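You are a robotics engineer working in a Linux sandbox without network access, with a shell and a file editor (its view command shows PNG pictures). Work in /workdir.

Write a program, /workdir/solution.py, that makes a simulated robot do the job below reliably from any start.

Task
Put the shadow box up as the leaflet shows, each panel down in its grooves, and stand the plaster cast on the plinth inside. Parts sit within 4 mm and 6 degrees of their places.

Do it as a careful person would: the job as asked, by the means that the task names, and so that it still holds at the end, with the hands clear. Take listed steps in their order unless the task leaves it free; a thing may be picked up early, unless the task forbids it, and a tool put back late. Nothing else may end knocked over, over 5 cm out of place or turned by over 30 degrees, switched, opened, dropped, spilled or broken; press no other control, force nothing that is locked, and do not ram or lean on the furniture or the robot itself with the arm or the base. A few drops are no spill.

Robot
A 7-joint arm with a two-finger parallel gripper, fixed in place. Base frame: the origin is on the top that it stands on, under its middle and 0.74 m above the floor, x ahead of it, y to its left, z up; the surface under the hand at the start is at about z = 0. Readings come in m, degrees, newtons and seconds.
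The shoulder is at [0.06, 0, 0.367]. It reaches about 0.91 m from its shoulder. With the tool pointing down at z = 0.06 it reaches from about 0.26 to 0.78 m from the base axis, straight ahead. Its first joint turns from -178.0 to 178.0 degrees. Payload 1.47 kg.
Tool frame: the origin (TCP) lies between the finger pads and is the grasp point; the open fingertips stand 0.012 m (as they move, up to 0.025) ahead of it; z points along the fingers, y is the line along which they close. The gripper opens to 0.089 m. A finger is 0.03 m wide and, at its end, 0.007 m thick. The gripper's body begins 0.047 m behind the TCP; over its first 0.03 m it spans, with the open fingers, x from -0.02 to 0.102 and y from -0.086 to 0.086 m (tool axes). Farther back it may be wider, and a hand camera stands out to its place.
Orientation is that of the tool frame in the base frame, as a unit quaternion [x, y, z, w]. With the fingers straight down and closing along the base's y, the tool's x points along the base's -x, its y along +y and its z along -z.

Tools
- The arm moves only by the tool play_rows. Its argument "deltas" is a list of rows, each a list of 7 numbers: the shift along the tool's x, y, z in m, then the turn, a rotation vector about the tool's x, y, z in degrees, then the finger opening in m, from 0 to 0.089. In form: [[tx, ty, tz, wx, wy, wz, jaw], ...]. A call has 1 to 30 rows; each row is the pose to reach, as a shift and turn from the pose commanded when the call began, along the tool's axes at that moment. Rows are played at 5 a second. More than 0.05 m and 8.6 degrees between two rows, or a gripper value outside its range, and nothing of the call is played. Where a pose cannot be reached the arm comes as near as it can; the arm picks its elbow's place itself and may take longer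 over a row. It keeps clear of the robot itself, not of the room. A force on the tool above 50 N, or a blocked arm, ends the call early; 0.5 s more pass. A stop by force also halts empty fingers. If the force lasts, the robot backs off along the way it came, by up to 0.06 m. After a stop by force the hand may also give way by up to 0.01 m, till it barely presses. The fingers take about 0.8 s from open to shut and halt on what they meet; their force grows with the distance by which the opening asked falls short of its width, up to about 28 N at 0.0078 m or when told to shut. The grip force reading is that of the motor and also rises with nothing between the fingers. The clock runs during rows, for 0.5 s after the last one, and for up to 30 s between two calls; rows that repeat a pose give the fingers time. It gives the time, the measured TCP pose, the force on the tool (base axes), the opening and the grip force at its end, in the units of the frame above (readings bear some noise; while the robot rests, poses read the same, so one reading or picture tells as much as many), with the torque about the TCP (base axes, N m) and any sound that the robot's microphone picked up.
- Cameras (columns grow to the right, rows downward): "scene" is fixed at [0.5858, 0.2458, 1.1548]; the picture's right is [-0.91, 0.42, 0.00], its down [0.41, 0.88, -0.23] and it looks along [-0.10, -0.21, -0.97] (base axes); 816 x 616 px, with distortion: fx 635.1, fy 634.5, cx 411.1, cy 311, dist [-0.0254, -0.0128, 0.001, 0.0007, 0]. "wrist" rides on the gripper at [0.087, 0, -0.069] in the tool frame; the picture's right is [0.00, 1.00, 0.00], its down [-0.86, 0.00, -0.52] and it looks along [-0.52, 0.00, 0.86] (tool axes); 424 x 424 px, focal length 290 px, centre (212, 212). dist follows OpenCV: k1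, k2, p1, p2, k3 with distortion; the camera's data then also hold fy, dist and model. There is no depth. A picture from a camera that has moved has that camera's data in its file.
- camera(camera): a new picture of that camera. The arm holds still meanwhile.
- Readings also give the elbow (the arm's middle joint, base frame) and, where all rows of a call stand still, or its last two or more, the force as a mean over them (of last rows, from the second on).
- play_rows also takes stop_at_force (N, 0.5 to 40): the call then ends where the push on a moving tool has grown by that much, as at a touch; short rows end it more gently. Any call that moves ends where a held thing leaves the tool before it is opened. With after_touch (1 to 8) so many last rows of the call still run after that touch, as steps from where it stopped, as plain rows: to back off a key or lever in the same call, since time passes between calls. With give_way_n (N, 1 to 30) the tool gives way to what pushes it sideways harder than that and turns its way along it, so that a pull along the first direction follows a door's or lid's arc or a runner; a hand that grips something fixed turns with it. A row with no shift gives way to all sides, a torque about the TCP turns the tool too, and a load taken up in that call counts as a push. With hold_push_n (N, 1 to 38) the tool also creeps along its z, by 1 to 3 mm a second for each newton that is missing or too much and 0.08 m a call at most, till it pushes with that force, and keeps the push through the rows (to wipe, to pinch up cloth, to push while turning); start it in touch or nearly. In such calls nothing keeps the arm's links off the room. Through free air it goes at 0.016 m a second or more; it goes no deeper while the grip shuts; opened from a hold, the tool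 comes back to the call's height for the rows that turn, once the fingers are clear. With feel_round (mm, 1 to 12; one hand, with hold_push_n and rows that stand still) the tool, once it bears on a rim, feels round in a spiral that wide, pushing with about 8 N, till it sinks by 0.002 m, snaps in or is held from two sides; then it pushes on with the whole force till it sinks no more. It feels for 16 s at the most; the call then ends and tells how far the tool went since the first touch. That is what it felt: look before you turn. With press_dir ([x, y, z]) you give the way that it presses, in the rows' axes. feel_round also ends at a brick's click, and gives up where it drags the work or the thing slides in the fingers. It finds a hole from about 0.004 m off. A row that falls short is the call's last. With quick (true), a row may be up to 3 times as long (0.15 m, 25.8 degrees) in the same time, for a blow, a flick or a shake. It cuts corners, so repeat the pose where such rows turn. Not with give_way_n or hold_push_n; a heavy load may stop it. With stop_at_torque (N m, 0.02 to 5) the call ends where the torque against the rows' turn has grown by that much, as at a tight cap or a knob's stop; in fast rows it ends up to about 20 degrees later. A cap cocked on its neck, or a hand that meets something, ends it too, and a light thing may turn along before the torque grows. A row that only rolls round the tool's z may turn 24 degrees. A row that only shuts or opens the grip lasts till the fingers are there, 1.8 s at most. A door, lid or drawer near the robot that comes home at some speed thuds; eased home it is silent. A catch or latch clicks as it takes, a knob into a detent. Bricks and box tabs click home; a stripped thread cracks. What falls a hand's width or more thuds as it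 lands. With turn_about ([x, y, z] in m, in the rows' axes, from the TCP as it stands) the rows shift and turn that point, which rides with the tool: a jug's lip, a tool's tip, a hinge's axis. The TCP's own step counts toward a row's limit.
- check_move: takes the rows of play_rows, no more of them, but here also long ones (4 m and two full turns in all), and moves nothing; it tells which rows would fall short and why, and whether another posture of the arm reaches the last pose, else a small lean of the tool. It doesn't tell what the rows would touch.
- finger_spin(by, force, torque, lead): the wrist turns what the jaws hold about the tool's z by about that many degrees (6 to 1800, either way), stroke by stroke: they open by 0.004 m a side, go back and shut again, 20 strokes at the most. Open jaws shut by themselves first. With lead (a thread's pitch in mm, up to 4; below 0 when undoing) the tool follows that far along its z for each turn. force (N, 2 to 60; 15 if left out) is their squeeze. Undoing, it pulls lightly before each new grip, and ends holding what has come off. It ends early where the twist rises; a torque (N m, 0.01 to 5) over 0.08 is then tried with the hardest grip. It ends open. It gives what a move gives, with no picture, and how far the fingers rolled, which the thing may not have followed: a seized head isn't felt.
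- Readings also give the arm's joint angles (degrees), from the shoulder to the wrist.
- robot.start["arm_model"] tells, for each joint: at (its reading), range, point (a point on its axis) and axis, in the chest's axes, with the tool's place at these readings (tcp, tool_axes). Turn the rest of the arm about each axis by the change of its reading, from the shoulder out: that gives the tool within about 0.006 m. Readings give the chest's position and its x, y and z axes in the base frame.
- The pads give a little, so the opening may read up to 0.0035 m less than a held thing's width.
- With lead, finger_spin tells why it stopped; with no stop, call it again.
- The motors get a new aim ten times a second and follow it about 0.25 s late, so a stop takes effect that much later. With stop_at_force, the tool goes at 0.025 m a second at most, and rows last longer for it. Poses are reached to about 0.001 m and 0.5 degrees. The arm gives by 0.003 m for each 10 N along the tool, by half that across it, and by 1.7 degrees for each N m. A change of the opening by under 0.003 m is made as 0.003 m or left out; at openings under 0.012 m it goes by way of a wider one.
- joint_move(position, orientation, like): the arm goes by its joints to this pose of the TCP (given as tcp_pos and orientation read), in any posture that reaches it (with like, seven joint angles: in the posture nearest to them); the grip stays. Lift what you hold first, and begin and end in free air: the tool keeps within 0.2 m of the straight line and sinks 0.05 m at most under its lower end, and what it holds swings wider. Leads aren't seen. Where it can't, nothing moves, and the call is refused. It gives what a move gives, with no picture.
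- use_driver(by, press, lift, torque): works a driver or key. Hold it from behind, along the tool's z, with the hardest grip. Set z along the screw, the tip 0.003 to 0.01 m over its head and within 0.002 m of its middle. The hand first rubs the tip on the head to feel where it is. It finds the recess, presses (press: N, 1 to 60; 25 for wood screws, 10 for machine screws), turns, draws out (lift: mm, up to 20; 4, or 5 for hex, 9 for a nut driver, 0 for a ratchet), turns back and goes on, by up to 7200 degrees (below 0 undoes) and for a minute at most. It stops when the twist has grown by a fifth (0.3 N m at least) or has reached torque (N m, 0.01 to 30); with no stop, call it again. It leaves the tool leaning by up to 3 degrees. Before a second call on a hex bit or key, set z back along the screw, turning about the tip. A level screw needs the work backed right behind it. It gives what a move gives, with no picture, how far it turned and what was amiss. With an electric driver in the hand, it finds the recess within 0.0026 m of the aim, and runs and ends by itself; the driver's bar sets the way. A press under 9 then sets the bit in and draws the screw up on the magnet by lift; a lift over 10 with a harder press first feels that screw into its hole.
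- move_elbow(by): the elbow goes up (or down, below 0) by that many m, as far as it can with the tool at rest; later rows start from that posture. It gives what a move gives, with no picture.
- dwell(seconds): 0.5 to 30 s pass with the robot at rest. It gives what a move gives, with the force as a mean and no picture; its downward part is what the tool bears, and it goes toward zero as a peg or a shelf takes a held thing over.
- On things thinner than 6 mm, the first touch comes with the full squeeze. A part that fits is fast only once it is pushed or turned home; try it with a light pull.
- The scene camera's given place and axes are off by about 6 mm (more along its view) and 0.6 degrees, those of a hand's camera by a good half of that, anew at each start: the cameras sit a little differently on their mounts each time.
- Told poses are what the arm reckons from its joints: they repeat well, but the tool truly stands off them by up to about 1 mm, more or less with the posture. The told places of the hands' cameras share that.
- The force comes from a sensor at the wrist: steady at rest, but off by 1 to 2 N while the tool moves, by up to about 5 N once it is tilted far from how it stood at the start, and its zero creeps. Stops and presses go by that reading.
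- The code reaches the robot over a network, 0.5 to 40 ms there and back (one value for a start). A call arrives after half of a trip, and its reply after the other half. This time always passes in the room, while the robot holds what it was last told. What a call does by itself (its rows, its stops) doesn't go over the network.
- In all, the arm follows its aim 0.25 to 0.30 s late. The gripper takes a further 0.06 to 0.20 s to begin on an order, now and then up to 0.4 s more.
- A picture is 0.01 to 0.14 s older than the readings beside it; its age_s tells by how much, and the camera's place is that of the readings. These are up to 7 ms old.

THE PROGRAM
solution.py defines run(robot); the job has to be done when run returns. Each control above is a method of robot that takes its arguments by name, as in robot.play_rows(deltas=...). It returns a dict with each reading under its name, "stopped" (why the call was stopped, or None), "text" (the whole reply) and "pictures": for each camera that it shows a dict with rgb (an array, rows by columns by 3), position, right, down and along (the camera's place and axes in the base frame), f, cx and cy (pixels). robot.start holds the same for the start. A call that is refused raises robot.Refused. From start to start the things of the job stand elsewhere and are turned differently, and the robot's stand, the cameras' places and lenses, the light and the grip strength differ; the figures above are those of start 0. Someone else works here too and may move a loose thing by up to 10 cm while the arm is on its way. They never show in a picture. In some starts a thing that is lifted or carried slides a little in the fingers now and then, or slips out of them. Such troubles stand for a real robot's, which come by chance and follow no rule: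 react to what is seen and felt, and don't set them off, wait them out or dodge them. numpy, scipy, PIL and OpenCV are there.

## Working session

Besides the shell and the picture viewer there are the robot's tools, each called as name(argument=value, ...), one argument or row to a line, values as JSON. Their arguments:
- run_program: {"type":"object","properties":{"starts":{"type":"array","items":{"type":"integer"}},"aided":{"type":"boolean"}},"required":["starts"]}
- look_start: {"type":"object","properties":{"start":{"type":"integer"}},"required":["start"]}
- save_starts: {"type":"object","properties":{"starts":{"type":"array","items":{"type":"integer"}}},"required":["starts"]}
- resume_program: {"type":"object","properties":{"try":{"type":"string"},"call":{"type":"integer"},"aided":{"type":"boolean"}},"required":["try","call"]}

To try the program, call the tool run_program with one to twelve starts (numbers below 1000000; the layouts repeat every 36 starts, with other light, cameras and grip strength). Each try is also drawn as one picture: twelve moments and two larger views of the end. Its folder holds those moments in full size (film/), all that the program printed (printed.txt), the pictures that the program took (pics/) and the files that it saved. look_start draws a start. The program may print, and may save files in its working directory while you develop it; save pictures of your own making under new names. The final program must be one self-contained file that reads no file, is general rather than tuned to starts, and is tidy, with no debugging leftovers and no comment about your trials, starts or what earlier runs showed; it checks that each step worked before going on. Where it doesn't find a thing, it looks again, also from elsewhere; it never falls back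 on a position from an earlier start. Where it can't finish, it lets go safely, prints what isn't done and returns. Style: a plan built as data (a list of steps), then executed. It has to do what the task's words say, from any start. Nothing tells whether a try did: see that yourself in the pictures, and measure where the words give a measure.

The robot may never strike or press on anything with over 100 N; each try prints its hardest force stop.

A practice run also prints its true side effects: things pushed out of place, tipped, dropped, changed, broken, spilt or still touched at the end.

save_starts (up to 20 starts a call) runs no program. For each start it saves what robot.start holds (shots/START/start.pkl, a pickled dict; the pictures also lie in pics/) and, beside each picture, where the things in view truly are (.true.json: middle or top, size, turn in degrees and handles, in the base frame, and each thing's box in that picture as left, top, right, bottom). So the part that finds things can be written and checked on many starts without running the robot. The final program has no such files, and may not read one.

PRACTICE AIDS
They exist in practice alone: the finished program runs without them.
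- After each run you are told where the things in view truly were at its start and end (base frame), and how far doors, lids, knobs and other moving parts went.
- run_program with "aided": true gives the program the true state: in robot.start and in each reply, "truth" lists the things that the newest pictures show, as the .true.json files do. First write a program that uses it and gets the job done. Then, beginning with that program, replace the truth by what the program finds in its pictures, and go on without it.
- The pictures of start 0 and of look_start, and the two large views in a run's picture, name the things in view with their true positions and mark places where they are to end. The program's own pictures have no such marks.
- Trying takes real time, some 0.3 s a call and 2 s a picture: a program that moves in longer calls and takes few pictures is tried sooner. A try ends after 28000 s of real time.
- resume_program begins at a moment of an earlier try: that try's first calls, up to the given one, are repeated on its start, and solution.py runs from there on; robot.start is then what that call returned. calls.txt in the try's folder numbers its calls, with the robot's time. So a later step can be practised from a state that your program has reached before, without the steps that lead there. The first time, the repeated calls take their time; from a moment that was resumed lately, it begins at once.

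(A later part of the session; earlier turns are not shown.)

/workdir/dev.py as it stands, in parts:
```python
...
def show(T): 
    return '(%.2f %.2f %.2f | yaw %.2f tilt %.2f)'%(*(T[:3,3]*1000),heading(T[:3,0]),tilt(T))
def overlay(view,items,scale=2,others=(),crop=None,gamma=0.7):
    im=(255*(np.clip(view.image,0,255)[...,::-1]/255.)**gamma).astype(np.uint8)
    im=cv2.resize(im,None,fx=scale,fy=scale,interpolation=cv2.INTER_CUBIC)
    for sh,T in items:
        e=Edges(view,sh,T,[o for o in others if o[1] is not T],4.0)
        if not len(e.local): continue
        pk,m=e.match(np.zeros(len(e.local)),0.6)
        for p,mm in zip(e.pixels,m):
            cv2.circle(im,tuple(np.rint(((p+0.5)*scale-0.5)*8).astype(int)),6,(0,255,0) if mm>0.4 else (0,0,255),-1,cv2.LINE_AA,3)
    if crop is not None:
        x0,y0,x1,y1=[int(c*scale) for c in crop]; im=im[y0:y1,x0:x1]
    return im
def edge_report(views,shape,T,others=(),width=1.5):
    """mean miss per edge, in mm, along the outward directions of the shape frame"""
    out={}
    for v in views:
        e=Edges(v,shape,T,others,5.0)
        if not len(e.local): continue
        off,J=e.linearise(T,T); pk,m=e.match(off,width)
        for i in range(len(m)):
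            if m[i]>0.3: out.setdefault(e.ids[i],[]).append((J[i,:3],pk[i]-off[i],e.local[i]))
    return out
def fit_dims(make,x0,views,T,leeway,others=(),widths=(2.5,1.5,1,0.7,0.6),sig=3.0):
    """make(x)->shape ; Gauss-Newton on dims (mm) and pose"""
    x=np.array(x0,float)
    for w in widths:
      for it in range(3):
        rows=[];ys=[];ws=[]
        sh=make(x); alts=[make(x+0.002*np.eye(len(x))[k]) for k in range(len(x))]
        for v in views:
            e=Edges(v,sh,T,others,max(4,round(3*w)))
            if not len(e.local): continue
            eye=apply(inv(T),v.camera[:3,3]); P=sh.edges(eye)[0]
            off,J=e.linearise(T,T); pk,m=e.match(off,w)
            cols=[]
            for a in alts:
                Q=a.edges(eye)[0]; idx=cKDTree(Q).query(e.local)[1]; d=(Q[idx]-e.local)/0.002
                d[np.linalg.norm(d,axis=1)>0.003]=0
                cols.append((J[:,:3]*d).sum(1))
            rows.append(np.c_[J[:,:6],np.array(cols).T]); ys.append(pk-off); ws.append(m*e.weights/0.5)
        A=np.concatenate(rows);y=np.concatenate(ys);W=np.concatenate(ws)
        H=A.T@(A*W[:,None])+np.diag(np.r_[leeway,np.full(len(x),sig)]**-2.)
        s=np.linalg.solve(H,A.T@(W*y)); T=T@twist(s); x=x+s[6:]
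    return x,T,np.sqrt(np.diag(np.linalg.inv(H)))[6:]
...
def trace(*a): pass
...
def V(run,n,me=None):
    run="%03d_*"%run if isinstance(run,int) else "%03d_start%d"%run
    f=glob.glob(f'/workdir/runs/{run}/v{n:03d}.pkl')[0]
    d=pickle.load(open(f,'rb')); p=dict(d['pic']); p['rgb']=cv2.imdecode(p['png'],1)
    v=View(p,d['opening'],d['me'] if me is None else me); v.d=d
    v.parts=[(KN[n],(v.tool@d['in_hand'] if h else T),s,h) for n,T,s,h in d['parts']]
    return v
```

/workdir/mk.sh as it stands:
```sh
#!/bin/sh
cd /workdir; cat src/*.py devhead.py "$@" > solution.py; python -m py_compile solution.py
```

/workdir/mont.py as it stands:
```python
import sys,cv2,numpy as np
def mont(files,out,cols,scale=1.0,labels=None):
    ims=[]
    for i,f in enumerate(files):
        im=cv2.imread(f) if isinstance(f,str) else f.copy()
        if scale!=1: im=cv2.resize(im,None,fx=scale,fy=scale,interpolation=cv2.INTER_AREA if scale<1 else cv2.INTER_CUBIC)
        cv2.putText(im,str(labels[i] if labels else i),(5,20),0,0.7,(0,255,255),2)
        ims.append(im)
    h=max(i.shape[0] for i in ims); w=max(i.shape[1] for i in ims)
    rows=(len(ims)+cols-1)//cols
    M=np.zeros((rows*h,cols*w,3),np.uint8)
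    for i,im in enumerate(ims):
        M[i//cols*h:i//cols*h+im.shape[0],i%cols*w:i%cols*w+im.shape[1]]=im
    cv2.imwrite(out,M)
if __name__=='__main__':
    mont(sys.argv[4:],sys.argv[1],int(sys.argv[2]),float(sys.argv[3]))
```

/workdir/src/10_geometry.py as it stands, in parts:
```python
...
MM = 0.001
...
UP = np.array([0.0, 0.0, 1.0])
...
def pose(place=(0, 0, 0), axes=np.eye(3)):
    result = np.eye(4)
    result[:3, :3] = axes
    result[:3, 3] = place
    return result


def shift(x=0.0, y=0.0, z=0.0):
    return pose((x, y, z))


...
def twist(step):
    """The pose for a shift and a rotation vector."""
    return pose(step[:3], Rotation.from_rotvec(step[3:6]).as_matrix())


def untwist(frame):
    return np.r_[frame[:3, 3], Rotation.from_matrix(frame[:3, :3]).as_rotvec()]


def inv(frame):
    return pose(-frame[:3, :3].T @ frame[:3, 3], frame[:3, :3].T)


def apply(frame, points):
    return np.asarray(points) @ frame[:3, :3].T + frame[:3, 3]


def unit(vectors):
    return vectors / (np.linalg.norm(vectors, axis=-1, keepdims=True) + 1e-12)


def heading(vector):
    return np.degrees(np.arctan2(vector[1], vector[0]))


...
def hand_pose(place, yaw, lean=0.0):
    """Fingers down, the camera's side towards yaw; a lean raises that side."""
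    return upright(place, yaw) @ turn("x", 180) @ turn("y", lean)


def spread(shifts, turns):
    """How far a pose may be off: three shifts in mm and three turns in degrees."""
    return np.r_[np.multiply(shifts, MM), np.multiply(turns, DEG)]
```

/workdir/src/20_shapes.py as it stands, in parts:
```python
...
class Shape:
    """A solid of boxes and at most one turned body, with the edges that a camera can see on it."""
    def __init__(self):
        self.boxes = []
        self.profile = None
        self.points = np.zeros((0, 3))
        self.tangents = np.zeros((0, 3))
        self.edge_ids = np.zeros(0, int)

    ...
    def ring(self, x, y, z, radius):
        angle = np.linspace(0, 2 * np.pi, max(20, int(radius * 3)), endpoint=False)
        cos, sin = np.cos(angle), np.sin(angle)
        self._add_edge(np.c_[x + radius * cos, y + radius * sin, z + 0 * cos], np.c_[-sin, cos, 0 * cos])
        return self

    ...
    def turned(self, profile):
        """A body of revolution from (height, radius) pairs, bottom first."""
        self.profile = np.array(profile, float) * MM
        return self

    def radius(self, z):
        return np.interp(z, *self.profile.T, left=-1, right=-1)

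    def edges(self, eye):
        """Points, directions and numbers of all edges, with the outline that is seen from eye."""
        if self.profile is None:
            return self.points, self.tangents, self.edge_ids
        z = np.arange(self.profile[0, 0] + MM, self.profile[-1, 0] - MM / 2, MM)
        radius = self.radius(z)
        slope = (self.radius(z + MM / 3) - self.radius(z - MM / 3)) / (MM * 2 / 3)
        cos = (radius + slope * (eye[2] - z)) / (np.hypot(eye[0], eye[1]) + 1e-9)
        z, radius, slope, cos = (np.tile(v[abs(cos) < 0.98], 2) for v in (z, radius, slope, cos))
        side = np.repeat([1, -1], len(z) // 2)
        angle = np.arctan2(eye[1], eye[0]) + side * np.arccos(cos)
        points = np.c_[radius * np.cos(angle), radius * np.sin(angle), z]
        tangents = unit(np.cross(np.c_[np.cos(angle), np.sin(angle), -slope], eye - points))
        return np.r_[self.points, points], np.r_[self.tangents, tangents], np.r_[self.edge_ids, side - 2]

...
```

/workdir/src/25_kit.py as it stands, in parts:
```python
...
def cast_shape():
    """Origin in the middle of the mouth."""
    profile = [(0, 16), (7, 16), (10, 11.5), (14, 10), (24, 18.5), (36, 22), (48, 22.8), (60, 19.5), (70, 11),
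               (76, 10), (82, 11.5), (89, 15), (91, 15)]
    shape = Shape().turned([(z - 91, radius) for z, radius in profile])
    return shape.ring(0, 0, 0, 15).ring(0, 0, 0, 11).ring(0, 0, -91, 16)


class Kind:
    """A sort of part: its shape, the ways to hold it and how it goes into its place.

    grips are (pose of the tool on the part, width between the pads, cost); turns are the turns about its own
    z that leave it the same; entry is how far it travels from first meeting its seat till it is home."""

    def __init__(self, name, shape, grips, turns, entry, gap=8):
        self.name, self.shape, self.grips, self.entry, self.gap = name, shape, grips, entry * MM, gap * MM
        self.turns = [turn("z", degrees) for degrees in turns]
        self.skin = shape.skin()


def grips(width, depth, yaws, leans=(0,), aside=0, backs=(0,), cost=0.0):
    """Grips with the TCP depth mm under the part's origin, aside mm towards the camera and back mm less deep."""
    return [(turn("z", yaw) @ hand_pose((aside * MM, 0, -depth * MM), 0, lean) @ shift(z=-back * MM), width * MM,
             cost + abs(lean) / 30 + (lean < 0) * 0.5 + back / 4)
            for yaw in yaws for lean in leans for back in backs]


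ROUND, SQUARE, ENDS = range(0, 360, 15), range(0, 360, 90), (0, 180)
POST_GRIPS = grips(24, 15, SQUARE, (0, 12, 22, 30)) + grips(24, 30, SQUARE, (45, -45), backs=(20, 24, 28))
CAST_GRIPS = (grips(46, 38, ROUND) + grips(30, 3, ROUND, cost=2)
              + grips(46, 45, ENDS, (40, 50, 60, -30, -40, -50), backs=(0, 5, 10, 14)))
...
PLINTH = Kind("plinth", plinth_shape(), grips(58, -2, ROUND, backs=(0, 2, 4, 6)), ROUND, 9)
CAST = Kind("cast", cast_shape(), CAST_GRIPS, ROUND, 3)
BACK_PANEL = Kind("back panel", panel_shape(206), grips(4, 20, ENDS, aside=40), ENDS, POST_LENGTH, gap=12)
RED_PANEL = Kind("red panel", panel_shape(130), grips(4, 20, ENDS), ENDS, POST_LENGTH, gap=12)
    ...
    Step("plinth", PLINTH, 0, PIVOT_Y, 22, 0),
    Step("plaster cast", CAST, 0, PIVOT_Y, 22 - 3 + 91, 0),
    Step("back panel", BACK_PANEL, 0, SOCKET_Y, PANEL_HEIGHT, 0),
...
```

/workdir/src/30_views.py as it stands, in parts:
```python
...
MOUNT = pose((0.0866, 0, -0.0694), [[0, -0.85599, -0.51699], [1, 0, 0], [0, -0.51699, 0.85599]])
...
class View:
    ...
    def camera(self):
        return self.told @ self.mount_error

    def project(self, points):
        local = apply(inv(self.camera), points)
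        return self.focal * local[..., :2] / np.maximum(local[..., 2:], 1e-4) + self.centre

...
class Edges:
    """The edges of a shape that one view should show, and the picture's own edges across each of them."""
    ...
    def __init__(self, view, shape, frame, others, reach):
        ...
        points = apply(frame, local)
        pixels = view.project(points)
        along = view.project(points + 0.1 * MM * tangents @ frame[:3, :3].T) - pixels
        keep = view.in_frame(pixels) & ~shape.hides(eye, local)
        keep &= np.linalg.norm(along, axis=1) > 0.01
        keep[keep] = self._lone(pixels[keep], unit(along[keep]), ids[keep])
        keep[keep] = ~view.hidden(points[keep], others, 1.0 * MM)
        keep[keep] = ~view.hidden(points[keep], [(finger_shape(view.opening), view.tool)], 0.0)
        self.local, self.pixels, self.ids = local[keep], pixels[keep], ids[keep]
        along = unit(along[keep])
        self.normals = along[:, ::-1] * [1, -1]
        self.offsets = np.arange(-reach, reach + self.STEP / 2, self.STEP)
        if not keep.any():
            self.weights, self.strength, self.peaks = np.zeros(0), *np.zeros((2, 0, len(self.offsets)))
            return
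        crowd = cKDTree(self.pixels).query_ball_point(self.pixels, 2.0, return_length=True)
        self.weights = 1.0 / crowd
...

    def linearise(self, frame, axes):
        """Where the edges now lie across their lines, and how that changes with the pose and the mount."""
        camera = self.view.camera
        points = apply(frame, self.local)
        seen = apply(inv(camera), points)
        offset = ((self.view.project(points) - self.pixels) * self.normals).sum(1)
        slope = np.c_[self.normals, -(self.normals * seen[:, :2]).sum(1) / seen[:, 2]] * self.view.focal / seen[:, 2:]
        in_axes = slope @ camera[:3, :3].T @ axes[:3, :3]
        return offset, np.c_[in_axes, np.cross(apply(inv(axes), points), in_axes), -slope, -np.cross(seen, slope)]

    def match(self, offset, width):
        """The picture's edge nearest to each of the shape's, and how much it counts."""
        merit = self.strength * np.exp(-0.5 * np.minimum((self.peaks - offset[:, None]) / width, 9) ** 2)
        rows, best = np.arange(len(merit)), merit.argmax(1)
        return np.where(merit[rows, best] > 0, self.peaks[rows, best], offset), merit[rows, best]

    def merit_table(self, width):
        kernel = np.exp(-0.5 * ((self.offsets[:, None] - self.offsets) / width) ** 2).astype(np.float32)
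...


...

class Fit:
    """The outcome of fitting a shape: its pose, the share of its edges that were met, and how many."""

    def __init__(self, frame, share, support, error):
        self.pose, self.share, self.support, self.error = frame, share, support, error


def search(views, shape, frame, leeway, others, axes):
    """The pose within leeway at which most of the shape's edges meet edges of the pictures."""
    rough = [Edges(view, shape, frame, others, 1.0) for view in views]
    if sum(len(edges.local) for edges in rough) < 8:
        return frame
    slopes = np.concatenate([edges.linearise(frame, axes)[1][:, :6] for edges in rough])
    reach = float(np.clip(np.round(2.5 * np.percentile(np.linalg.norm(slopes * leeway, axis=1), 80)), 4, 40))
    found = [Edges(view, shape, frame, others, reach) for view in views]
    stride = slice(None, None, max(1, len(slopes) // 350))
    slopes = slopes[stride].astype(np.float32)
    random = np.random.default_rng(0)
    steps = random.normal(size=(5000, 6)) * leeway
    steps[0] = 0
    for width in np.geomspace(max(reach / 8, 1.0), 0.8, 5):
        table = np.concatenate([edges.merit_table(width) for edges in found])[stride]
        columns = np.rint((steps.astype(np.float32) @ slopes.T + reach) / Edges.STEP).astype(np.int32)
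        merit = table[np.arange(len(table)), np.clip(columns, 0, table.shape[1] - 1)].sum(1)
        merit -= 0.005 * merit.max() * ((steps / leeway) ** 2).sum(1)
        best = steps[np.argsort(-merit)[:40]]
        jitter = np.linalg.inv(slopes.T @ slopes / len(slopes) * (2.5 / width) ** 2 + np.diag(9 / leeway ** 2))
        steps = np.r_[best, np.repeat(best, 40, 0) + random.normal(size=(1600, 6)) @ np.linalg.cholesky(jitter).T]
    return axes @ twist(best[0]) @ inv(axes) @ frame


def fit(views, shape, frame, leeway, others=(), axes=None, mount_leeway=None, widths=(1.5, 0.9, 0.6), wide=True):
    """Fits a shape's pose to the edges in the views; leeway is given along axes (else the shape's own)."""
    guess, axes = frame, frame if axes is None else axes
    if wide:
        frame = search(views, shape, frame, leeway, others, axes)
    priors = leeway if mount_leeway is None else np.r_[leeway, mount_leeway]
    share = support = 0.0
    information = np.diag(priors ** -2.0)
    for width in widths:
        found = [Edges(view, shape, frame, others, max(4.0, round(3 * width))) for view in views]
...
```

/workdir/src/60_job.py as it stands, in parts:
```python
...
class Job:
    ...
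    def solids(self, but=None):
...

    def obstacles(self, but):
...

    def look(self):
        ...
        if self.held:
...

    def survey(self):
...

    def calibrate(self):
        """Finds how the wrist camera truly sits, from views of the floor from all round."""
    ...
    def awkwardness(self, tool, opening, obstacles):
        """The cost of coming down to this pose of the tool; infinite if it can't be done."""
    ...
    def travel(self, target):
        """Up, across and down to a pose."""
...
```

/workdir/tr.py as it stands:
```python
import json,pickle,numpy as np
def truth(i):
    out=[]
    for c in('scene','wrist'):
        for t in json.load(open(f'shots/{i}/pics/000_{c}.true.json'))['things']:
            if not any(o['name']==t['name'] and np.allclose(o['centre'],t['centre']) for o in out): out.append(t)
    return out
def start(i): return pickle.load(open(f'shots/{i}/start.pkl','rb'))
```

View /workdir/tmp/a.png

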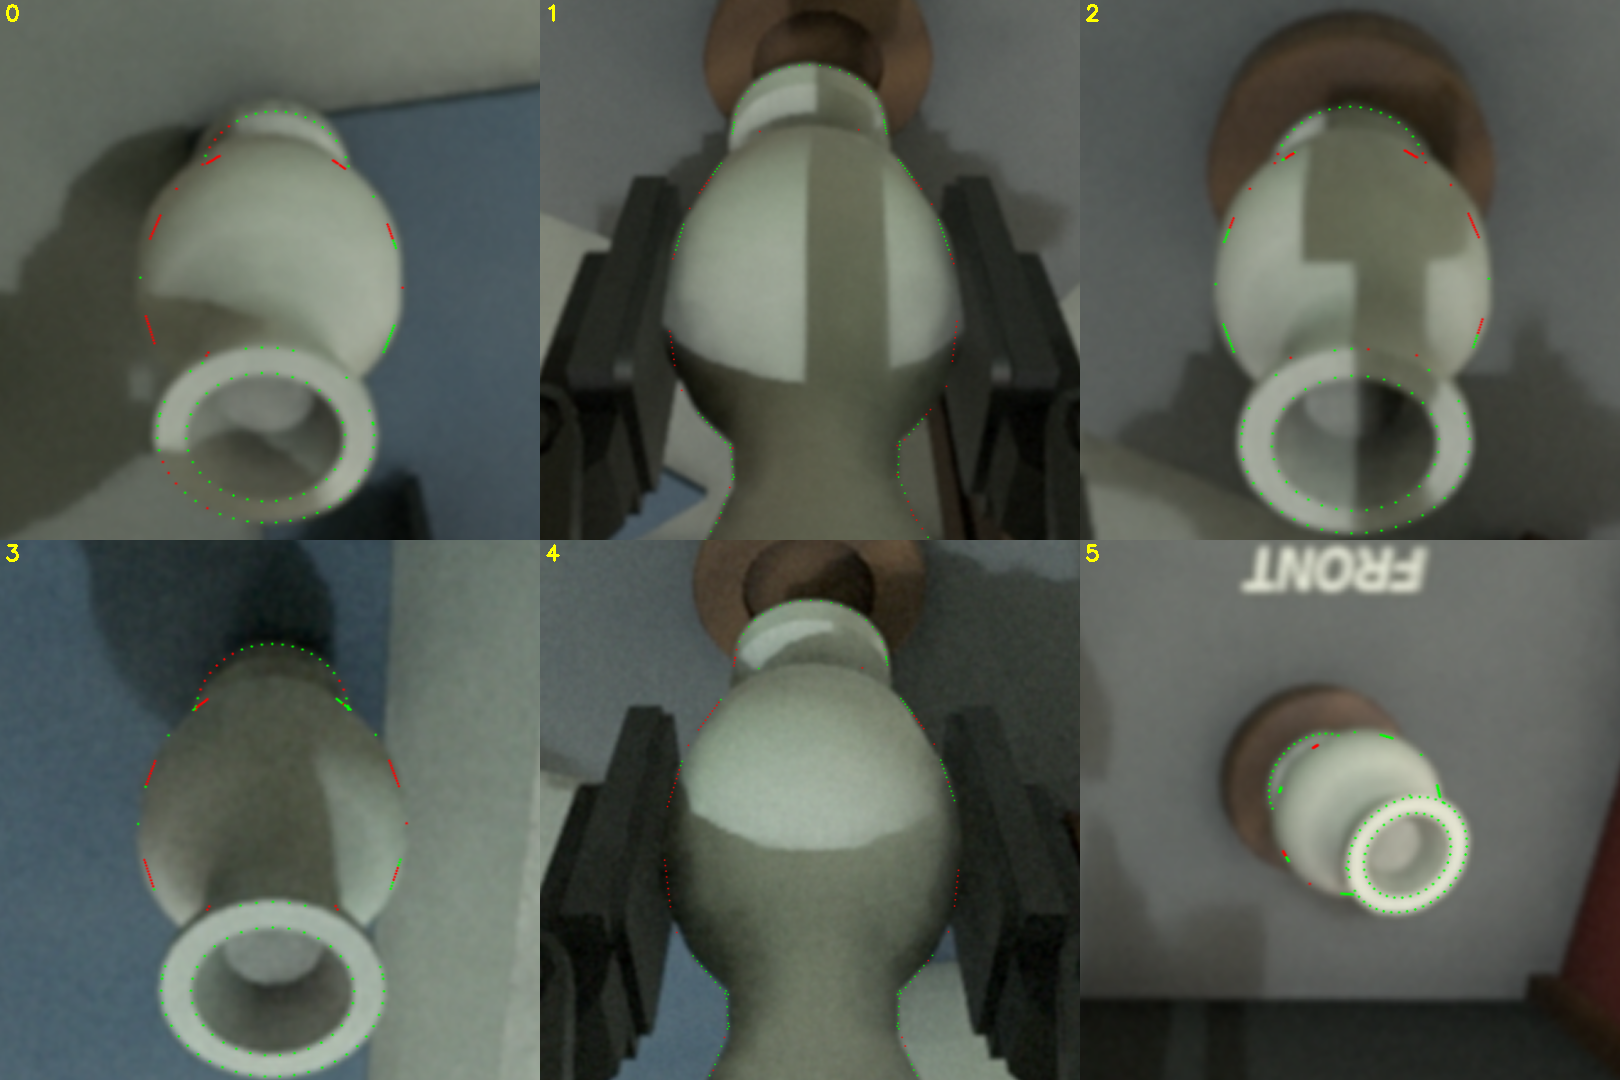

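```bash
cd /workdir && python -c "
from tr import *
for i in (17,26,31,35):
  print(i,[ (t['centre'],t['yaw'],t['tilt'],t['size']) for t in truth(i) if t['name'] in('plaster cast','back panel')])
"
cat > exp2.py <<'EOF'
def run(robot):
    job=Job(robot); job.survey(); job.calibrate()
    arm=job.arm
    t=[t for t in robot.camera(camera='scene')['truth'] if t['name']=='plaster cast'][0]; c=np.array(t['centre'])
    az=heading(c)
    for yaw,lean,d in ((0,31,0.2),(60,31,0.2),(-60,31,0.2),(0,31,0.17),(0,10,0.19),(120,20,0.22),(-120,20,0.22)):
        H=hand_pose((0,0,0),az+yaw,lean); C=H@MOUNT
        T=pose(c-d*C[:3,2]-0.03*C[:3,1]*-1-C[:3,3])@H
        low=job.awkwardness(T,0.089,job.obstacles(None))
        print(yaw,lean,T[:3,3],low)
        if np.isfinite(low):
            job.travel(T); job.look(); trace('v')
EOF
./mk.sh truthfind.py exp2.py
```

```text
17 [([0.138, 0.348, 0.083], -140.0, 2, [0.206, 0.004, 0.149]), ([0.139, 0.514, 0.023], 32.0, 95, [0.046, 0.046, 0.091])]
26 [([0.326, 0.155, 0.083], -177.0, 2, [0.206, 0.004, 0.149]), ([0.304, 0.276, 0.023], -174.0, 81, [0.046, 0.046, 0.091])]
31 [([0.315, 0.155, 0.083], -178.0, 2, [0.206, 0.004, 0.149]), ([0.232, 0.275, 0.023], -174.0, 95, [0.046, 0.046, 0.091])]
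35 [([0.315, 0.158, 0.083], 180.0, 2, [0.206, 0.004, 0.149]), ([0.153, 0.264, 0.023], 124.0, 80, [0.046, 0.046, 0.091])]
```

run_program(
  starts=[17],
  aided=true,
)

```text
start 17: the program ran to its end; ended at 49 s after 34 calls; force stops 0; side effects: none; picture: runs/011_start17/film.png
truly, at the start (base frame, m): stage floor middle [0.416, 0.06, 0.014], turned 40.0 degrees; corner post middle [0.79, -0.121, 0.099], turned 135.0 degrees; corner post middle [0.698, -0.213, 0.099], turned 135.0 degrees; end post middle [0.744, -0.167, 0.099], turned 135.0 degrees; end post middle [0.652, -0.259, 0.099], turned 135.0 degrees; back panel middle [0.138, 0.348, 0.083], turned -140.0 degrees; side panel middle [0.196, 0.279, 0.083], turned -140.0 degrees; side panel middle [0.254, 0.21, 0.083], turned -140.0 degrees; tie rail middle [0.731, -0.123, 0.011], turned 44.0 degrees; tie rail middle [0.572, -0.296, 0.011], turned -31.0 degrees; roof shade middle [0.568, -0.069, 0.017], turned -135.0 degrees; turning plinth middle [0.347, 0.364, 0.017], turned 48.0 degrees; plaster cast middle [0.139, 0.514, 0.023], turned 32.0 degrees; leaflet middle [0.383, -0.348, 0.133], turned 132.0 degrees; parts board middle [0.632, -0.133, 0.011], turned 135.0 degrees
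truly, at the end (base frame, m): stage floor middle [0.416, 0.06, 0.014], turned 40.0 degrees; corner post middle [0.79, -0.121, 0.099], turned 135.0 degrees; corner post middle [0.698, -0.213, 0.099], turned 135.0 degrees; end post middle [0.744, -0.167, 0.099], turned 135.0 degrees; end post middle [0.652, -0.259, 0.099], turned 135.0 degrees; back panel middle [0.138, 0.348, 0.083], turned -140.0 degrees; side panel middle [0.196, 0.279, 0.083], turned -140.0 degrees; side panel middle [0.254, 0.21, 0.083], turned -140.0 degrees; tie rail middle [0.731, -0.123, 0.011], turned 44.0 degrees; tie rail middle [0.572, -0.296, 0.011], turned -31.0 degrees; roof shade middle [0.568, -0.069, 0.017], turned -135.0 degrees; turning plinth middle [0.347, 0.364, 0.017], turned 48.0 degrees; plaster cast middle [0.139, 0.514, 0.023], turned 32.0 degrees; parts board middle [0.225, 0.306, 0.014], turned 130.0 degrees
  t23 v7 cal: share 0.73 sup 920 [ 1.37  1.74 -4.08 -0.07 -0.25  0.27]
0 31 [0.12 0.45 0.12] inf
60 31 [0.19 0.47 0.12] inf
-60 31 [0.07 0.5  0.12] 0.6066710872257087
  t28 v8 v:
0 31 [0.12 0.45 0.09] inf
0 10 [0.13 0.48 0.13] 0.042591931317423885
  t34 v9 v:
120 20 [0.18 0.53 0.15] 0.19842615234539862
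  t40 v10 v:
-120 20 [0.11 0.55 0.15] 0.15485528626352807
  t49 v11 v:
```

```bash
cd /workdir && python - <<'EOF'
from dev import *
ims=[]
for n in (8,9,10,11):
    v=V(11,n); c=v.project(np.array([0.139, 0.514, 0.023])); h=85
    ims.append(overlay(v,[],3.5,crop=(max(0,c[0]-h),max(0,c[1]-h),c[0]+h,c[1]+h),gamma=0.8))
mont(ims,'tmp/a.png',2)
EOF
```

```text
(no output)
```

View /workdir/tmp/a.png

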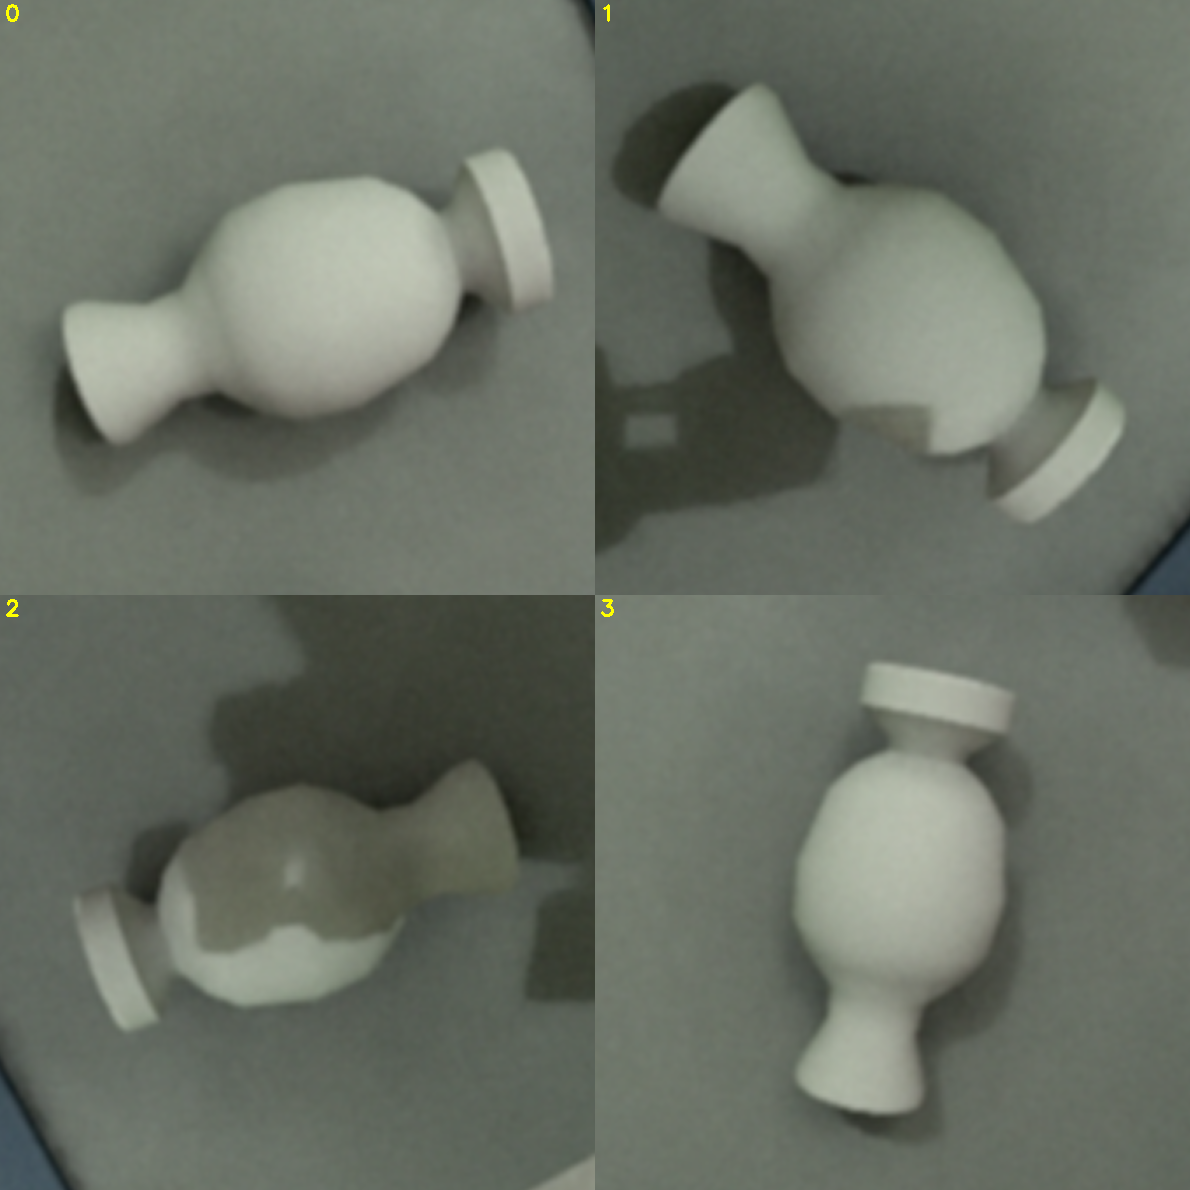

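```bash
cd /workdir && python - <<'EOF'
from dev import *
vs=[V(11,n) for n in (8,9,10,11)]
# initial pose: axis from picture 0
def ground(v,px,z):
    C=v.camera; d=C[:3,:3]@np.r_[(px-v.centre)/v.focal,1]; return C[:3,3]+d*(z-C[2,3])/d[2]
v=vs[0]; c=v.project(np.array([0.139, 0.514, 0.023]))-85
m=ground(v,c+np.array([90,372])/3.5,0.018); f=ground(v,c+np.array([527,222])/3.5,0.026)
ax=unit(m-f); print(np.linalg.norm(m-f))
x=unit(np.cross(UP,ax)); T=pose((m+f)/2+ax*0.0455,np.c_[x,np.cross(ax,x),ax])
def make(x):
    prof=[(0,x[0]),(x[1],x[0]),(x[2],x[3]),(x[4],x[5]),(x[6],x[7]),(x[8],x[9]),(x[10],x[11]),(x[12],x[13]),(x[14],x[15]),(x[16],x[17]),(91,x[17])]
    s=Shape().turned([(z-91,r) for z,r in prof])
    return s.ring(0,0,0,x[17]).ring(0,0,-91,x[0]).ring(0,0,x[1]-91,x[0])
x0=[16,7.5,15,8,22,16,33,22,48,22.8,59,19.5,69,10.5,75,9.7,90,15]
r=fit(vs,make(x0),T,spread((3,3,3),(4,4,0.01)),widths=(3,2,1.5)); print(r.share); T=r.pose
x,T,sd=fit_dims(make,x0,vs,T,spread((3,3,3),(4,4,0.01)),sig=1.5)
print(x,sd,show(T))
ims=[]
for v in vs:
    r=fit([v],make(x),T,spread((1,1,1),(1,1,0.01))); print(r.share)
    c=v.project(np.array([0.139, 0.514, 0.023])); h=85
    ims.append(overlay(v,[(make(x),r.pose)],3.5,crop=(max(0,c[0]-h),max(0,c[1]-h),c[0]+h,c[1]+h),gamma=0.8))
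mont(ims,'tmp/a.png',2)
EOF
```

```text
0.09341504731988452
0.8054410912314007
[15.03  7.78 15.18  7.03 22.5  16.51 31.35 20.08 42.71 22.44 54.65 21.07 67.8  10.57 75.48  9.59 87.79 14.18] [0.15 0.1  0.2  0.2  0.41 0.38 1.16 0.36 0.8  0.15 0.48 0.24 0.53 0.28 0.65 0.2  0.76 0.19] (113.81 550.83 20.68 | yaw -146.81 tilt 96.94)
0.8299013803805373
0.7715857518525221
0.762154299790699
0.8515687556971883
```

View /workdir/tmp/a.png

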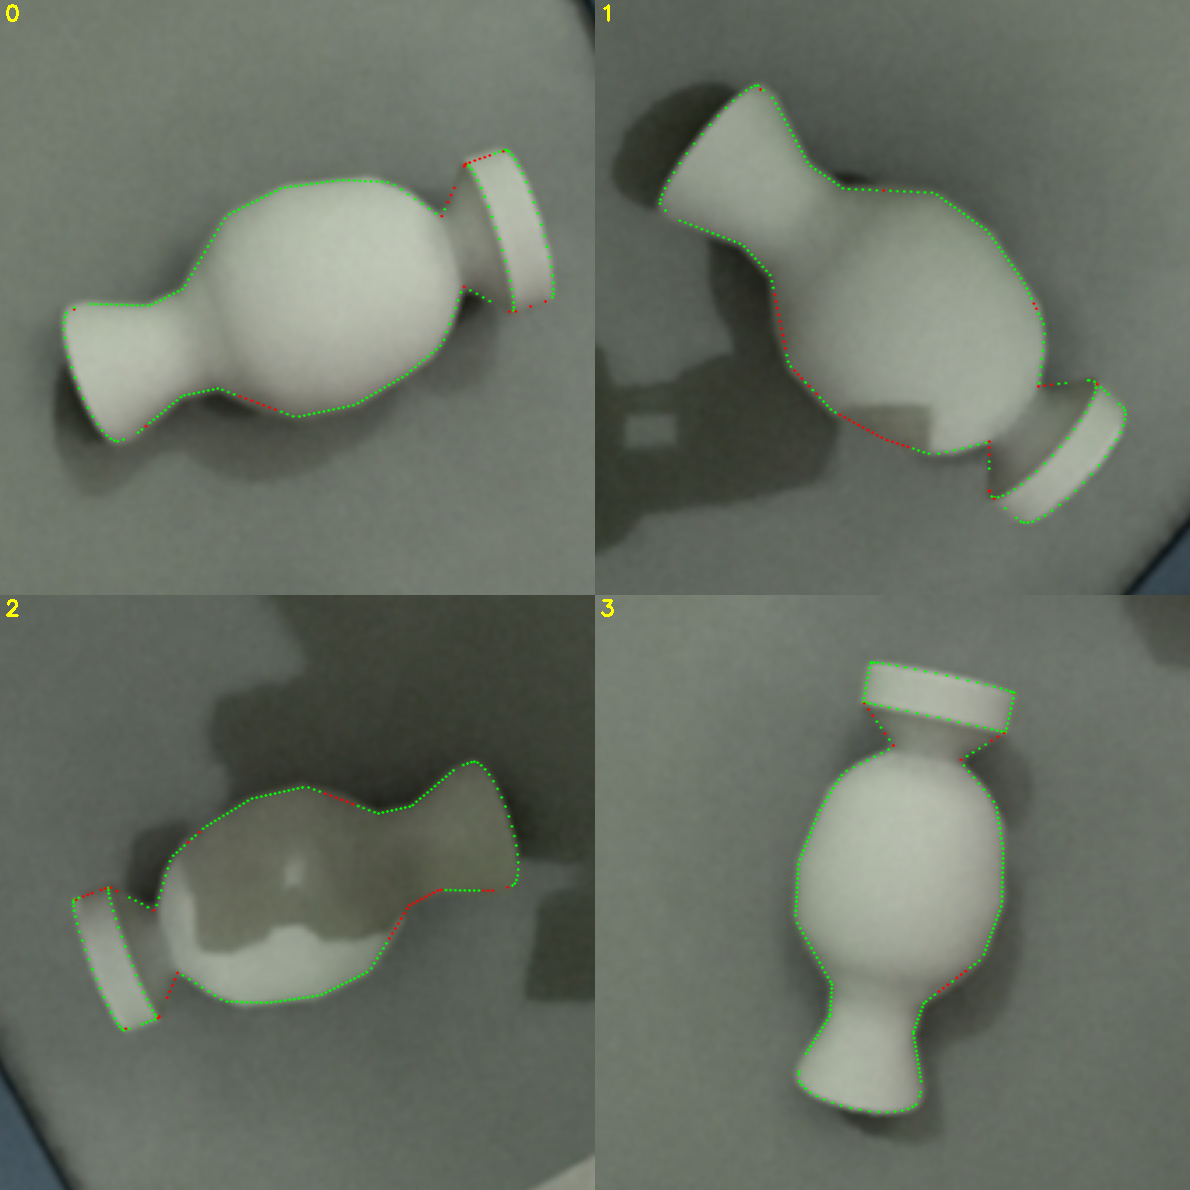

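```bash
cd /workdir && python - <<'EOF'
s=open('src/20_shapes.py').read()
old=s[s.index("        self.profile = np.array(profile, float) * MM"):s.index("    def radius(self, z):")]
new='''        self.profile = np.array(profile, float) * MM
        slopes = np.diff(self.profile[:, 1]) / np.diff(self.profile[:, 0])
        heights = np.arange(self.profile[0, 0] + MM, self.profile[-1, 0] - MM / 2, MM)
        self.contour = [(z, slopes[np.searchsorted(self.profile[:, 0], z) - 1]) for z in heights]
        for z, below, above in zip(self.profile[1:, 0], slopes, slopes[1:]):
            self.contour += [(z, slope) for slope in np.arange(above, below, 0.03)]
        return self

'''
s=s.replace(old,new)
old=s[s.index("        z = np.arange(self.profile[0, 0] + MM"):s.index("        cos = (radius + slope")]
s=s.replace(old,'''        z, slope = np.transpose(self.contour)
        radius = self.radius(z)
''')
s=s.replace("        self.profile = None\n","        self.profile = self.contour = None\n")
open('src/20_shapes.py','w').write(s)
EOF
python - <<'EOF'
from dev import *
vs=[V(11,n) for n in (8,9,10,11)]
def ground(v,px,z):
    C=v.camera; d=C[:3,:3]@np.r_[(px-v.centre)/v.focal,1]; return C[:3,3]+d*(z-C[2,3])/d[2]
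v=vs[0]; c=v.project(np.array([0.139, 0.514, 0.023]))-85
m=ground(v,c+np.array([90,372])/3.5,0.018); f=ground(v,c+np.array([527,222])/3.5,0.026)
ax=unit(m-f)
x=unit(np.cross(UP,ax)); T=pose((m+f)/2+ax*0.0455,np.c_[x,np.cross(ax,x),ax])
Z=[0,8,15,20,24,30,36,42,48,54,58,63,68,75,82,89,91]
R0=np.interp(Z,[0,8,15,22,31,45,57,68,75,88,91],[15,15,7,16,20.5,22.7,20,10.5,9.6,14.2,14.2])
def make(x):
    s=Shape().turned([(z-91,r) for z,r in zip(Z,x)])
    return s.ring(0,0,0,x[-1]).ring(0,0,-91,x[0]).ring(0,0,8-91,x[1])
r=fit(vs,make(R0),T,spread((3,3,3),(4,4,0.01)),widths=(3,2,1.5)); print(r.share); T=r.pose
x,T,sd=fit_dims(make,R0,vs,T,spread((3,3,3),(4,4,0.01)),sig=1.0)
print(np.c_[Z,x,sd].T)
# standing views
for run,n in (((10,0),23),((10,0),25),((10,6),24),((10,0),34),((10,0),31),(9,24)):
    v=V(run,n); T=[p for p in v.parts if p[0] is CAST][0][1]
    def mk(y): return make(np.r_[x[:-2],y[0],y[0]]).ring(0,0,0,y[1])
    r=fit([v],mk([14.5,10.7]),T,spread((3,3,4),(0.1,0.1,0.01)))
    y,T2,sd=fit_dims(mk,[14.5,10.7],[v],r.pose,spread((3,3,3),(0.1,0.1,0.01)),widths=(1,.7,.6))
    print(r.share,show(r.pose),y,sd,show(T2))
EOF
```

```text
0.8613474901596853
[[ 0.    8.   15.   20.   24.   30.   36.   42.   48.   54.   58.   63.   68.   75.   82.   89.   91.  ]
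 [14.35 15.88  6.06 13.68 17.14 19.69 20.94 22.32 21.9  20.95 18.53 14.37 10.4   9.61 12.19 14.34 12.88]
 [ 0.21  0.2   0.22  0.24  0.21  0.2   0.21  0.18  0.18  0.2   0.26  0.25  0.21  0.19  0.19  0.18  0.34]]
0.7083705700995988 (221.10 498.83 99.89 | yaw 5.00 tilt 0.08) [14.53 10.52] [0.09 0.08] (221.48 499.10 100.43 | yaw 5.00 tilt 0.52)
0.7391428972084398 (423.64 61.10 128.41 | yaw -30.45 tilt 0.27) [14.53 10.53] [0.08 0.08] (424.22 61.07 129.03 | yaw -30.45 tilt 0.69)
0.7429047410688826 (500.55 118.12 100.09 | yaw -31.00 tilt 0.08) [14.35 10.41] [0.09 0.08] (500.56 119.22 101.39 | yaw -31.00 tilt 0.86)
0.8544484983750075 (423.28 61.83 129.33 | yaw -30.60 tilt 0.02) [14.89 10.76] [0.17 0.14] (422.13 61.30 126.49 | yaw -30.60 tilt 0.19)
0.9241618459349944 (420.44 59.18 129.07 | yaw -30.60 tilt 0.02) [14.82 10.7 ] [0.16 0.14] (420.42 59.70 127.75 | yaw -30.60 tilt 0.05)
0.7117710399164218 (221.11 498.80 100.02 | yaw 5.00 tilt 0.09) [14.55 10.52] [0.09 0.08] (221.47 499.01 100.48 | yaw 5.00 tilt 0.54)
```

```bash
cd /workdir && python - <<'EOF'
s=open('src/25_kit.py').read()
old=s[s.index("    profile = [(0, 16), (7, 16)"):s.index("class Kind:")]
new='''    profile = [(0, 15.2), (8, 15.2), (15, 7), (20, 13.8), (24, 17.3), (30, 20), (42, 22.6), (48, 22.4), (55, 20.8),
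               (68, 10.5), (75, 9.7), (89, 14.9), (91, 14.9)]
    shape = Shape().turned([(z - 91, radius) for z, radius in profile])
    return shape.ring(0, 0, 0, 14.9).ring(0, 0, 0, 10.8).ring(0, 0, -83, 15.2).ring(0, 0, -91, 15.2)


'''
s=s.replace(old,new)
s=s.replace("CAST_GRIPS, ROUND, 3)","CAST_GRIPS, ROUND, 6)").replace("22 - 3 + 91","22 - 6 + 91").replace("grips(46, 38, ROUND)","grips(45.5, 38, ROUND)").replace("aside=40","aside=35")
open('src/25_kit.py','w').write(s)

s=open('src/30_views.py').read()
s=s.replace("self.local, self.pixels, self.ids = local[keep], pixels[keep], ids[keep]","self.points, self.pixels = points[keep], pixels[keep]")
s=s.replace('''    def linearise(self, frame, axes):
        """Where the edges now lie across their lines, and how that changes with the pose and the mount."""
        camera = self.view.camera
        points = apply(frame, self.local)''','''    def linearise(self, move, axes):
        """Where the edges lie across their lines after a move, and how that changes with the pose and the mount."""
        camera = self.view.camera
        points = apply(move, self.points)''')
old=s[s.index("class Fit:"):]
new='''class Fit:
    """The outcome of a fit: the move that it asks, the first solid's new pose, the share and count of edges met."""

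    def __init__(self, move, frame, share, support):
        self.move, self.pose = twist(untwist(move)), twist(untwist(move @ frame))
        self.share, self.support = share, support


def find_edges(views, solids, move, others, reach):
    moved = [(shape, move @ frame) for shape, frame in solids]
    return [Edges(view, *solid, [*others, *moved[:i], *moved[i + 1:]], reach)
            for view in views for i, solid in enumerate(moved)]


def search(views, solids, leeway, others, axes):
    """The move within leeway with which most of the solids' edges meet edges of the pictures."""
    still = np.eye(4)
    slopes = np.concatenate([edges.linearise(still, axes)[1][:, :6] for edges in find_edges(views, solids, still, others, 1)])
    if len(slopes) < 8:
        return still
    reach = float(np.clip(np.round(2.5 * np.percentile(np.linalg.norm(slopes * leeway, axis=1), 80)), 4, 40))
    found = find_edges(views, solids, still, others, reach)
    stride = slice(None, None, max(1, len(slopes) // 350))
    slopes = slopes[stride].astype(np.float32)
    random = np.random.default_rng(0)
    steps = random.normal(size=(5000, 6)) * leeway
    steps[0] = 0
    for width in np.geomspace(max(reach / 8, 1.0), 0.8, 5):
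        table = np.concatenate([edges.merit_table(width) for edges in found])[stride]
        columns = np.rint((steps.astype(np.float32) @ slopes.T + reach) / Edges.STEP).astype(np.int32)
        merit = table[np.arange(len(table)), np.clip(columns, 0, table.shape[1] - 1)].sum(1)
        merit -= 0.005 * merit.max() * ((steps / leeway) ** 2).sum(1)
        best = steps[np.argsort(-merit)[:40]]
        jitter = np.linalg.inv(slopes.T @ slopes / len(slopes) * (2.5 / width) ** 2 + np.diag(9 / leeway ** 2))
        steps = np.r_[best, np.repeat(best, 40, 0) + random.normal(size=(1600, 6)) @ np.linalg.cholesky(jitter).T]
    return axes @ twist(best[0]) @ inv(axes)


def fit(views, solids, leeway, others=(), axes=None, mount_leeway=None, widths=(1.5, 0.9, 0.6), wide=True):
    """Moves solids, (shape, pose) pairs, as one onto the edges in the views.

    leeway is given along axes (else the first solid's own); others are solids that may hide them."""
    axes = solids[0][1] if axes is None else axes
    move = search(views, solids, leeway, others, axes) if wide else np.eye(4)
    priors = leeway if mount_leeway is None else np.r_[leeway, mount_leeway]
    share = support = 0.0
    for width in widths:
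        found, since = find_edges(views, solids, move, others, max(4.0, round(3 * width))), inv(move)
        weights = np.concatenate([edges.weights for edges in found])
        if len(weights) < 8:
            break
        found = [edges for edges in found if len(edges.weights)]
        for _ in range(4):
            offsets, slopes = zip(*(edges.linearise(move @ since, axes) for edges in found))
            peaks, merits = zip(*(edges.match(offset, width) for edges, offset in zip(found, offsets)))
            misses, merit = np.concatenate(peaks) - np.concatenate(offsets), np.concatenate(merits)
            slopes = np.concatenate(slopes)[:, :len(priors)]
            weighted = slopes * (weights * merit / 0.7 ** 2)[:, None]
            so_far = np.r_[untwist(inv(axes) @ move @ axes), untwist(views[0].mount_error)][:len(priors)]
            step = np.linalg.solve(weighted.T @ slopes + np.diag(priors ** -2.0), weighted.T @ misses - so_far / priors ** 2)
            move = axes @ twist(step) @ inv(axes) @ move
            if mount_leeway is not None:
                views[0].mount_error[:] = views[0].mount_error @ twist(step[6:])
        support = (weights * merit).sum()
        share = support / weights.sum()
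    return Fit(move, solids[0][1], share, support)


'''
s=s.replace(old,new)
open('src/30_views.py','w').write(s)
s=open('dev.py').read()
s=s.replace("len(e.local)","len(e.points)").replace("e.linearise(T,T)","e.linearise(np.eye(4),T)").replace("query(e.local)","query(apply(inv(T),e.points))").replace("(Q[idx]-e.local)","(Q[idx]-apply(inv(T),e.points))")
open('dev.py','w').write(s)
EOF
python - <<'EOF'
from dev import *
import time
ims=[]
for run,n in (((10,0),24),((10,6),25),(9,25),(9,26),(9,30),(9,31)):
    v=V(run,n)
    T=[p for p in v.parts if p[0] is CAST][0][1]; P=[p for p in v.parts if p[0] is PLINTH][0][1]; P=twist(untwist(P))
    t=time.time()
    r=fit([v],[(CAST.shape,T)],spread((3,0.7,3),(0.5,2.5,0.5)),axes=v.tool)
    r2=fit([v],[(PLINTH.shape,P)],spread((1.5,1.5,0.1),(0.02,0.02,0.02)),[(CAST.shape,r.pose)])
    print('%.2f'%r.share,untwist(inv(v.tool)@r.pose@shift(z=-0.091))/U,'%.2f %d'%(r2.share,r2.support),untwist(inv(P)@r2.pose)[:3]/MM,time.time()-t)
    c=v.project(apply(r.pose,[0,0,-0.06])); h=120
    o=[(CAST.shape,r.pose),(PLINTH.shape,r2.pose)]
    im=overlay(v,o,4,others=o,crop=(max(0,c[0]-h),max(0,c[1]-h),c[0]+h,c[1]+h),gamma=0.8)
    ims.append(cv2.resize(im,(540,540),interpolation=cv2.INTER_AREA))
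mont(ims,'tmp/a.png',3)
EOF
```

```text
0.44 [   4.16   -0.95   51.41 -173.01  -46.31    0.43] 0.67 81 [-0.21 -0.24 -0.03] 0.22131705284118652
0.51 [  2.37   0.21  49.49  89.64 154.82   0.98] 0.69 85 [-0.04  1.19 -0.05] 0.18929290771484375
0.46 [   4.02   -0.68   50.59 -173.06  -46.42    0.08] 0.61 72 [-0.94 -0.37 -0.03] 0.2013404369354248
0.45 [   3.91   -0.68   50.77 -173.    -46.39    0.29] 0.61 71 [-1.02 -0.36 -0.03] 0.20056438446044922
0.45 [   4.     -0.74   50.74 -172.94  -46.37    0.37] 0.59 67 [-0.73 -0.25 -0.04] 0.20461368560791016
0.46 [   4.69   -0.91   49.77 -172.82  -46.34    0.39] 0.59 69 [-0.34 -0.05 -0.04] 0.1968975067138672
```

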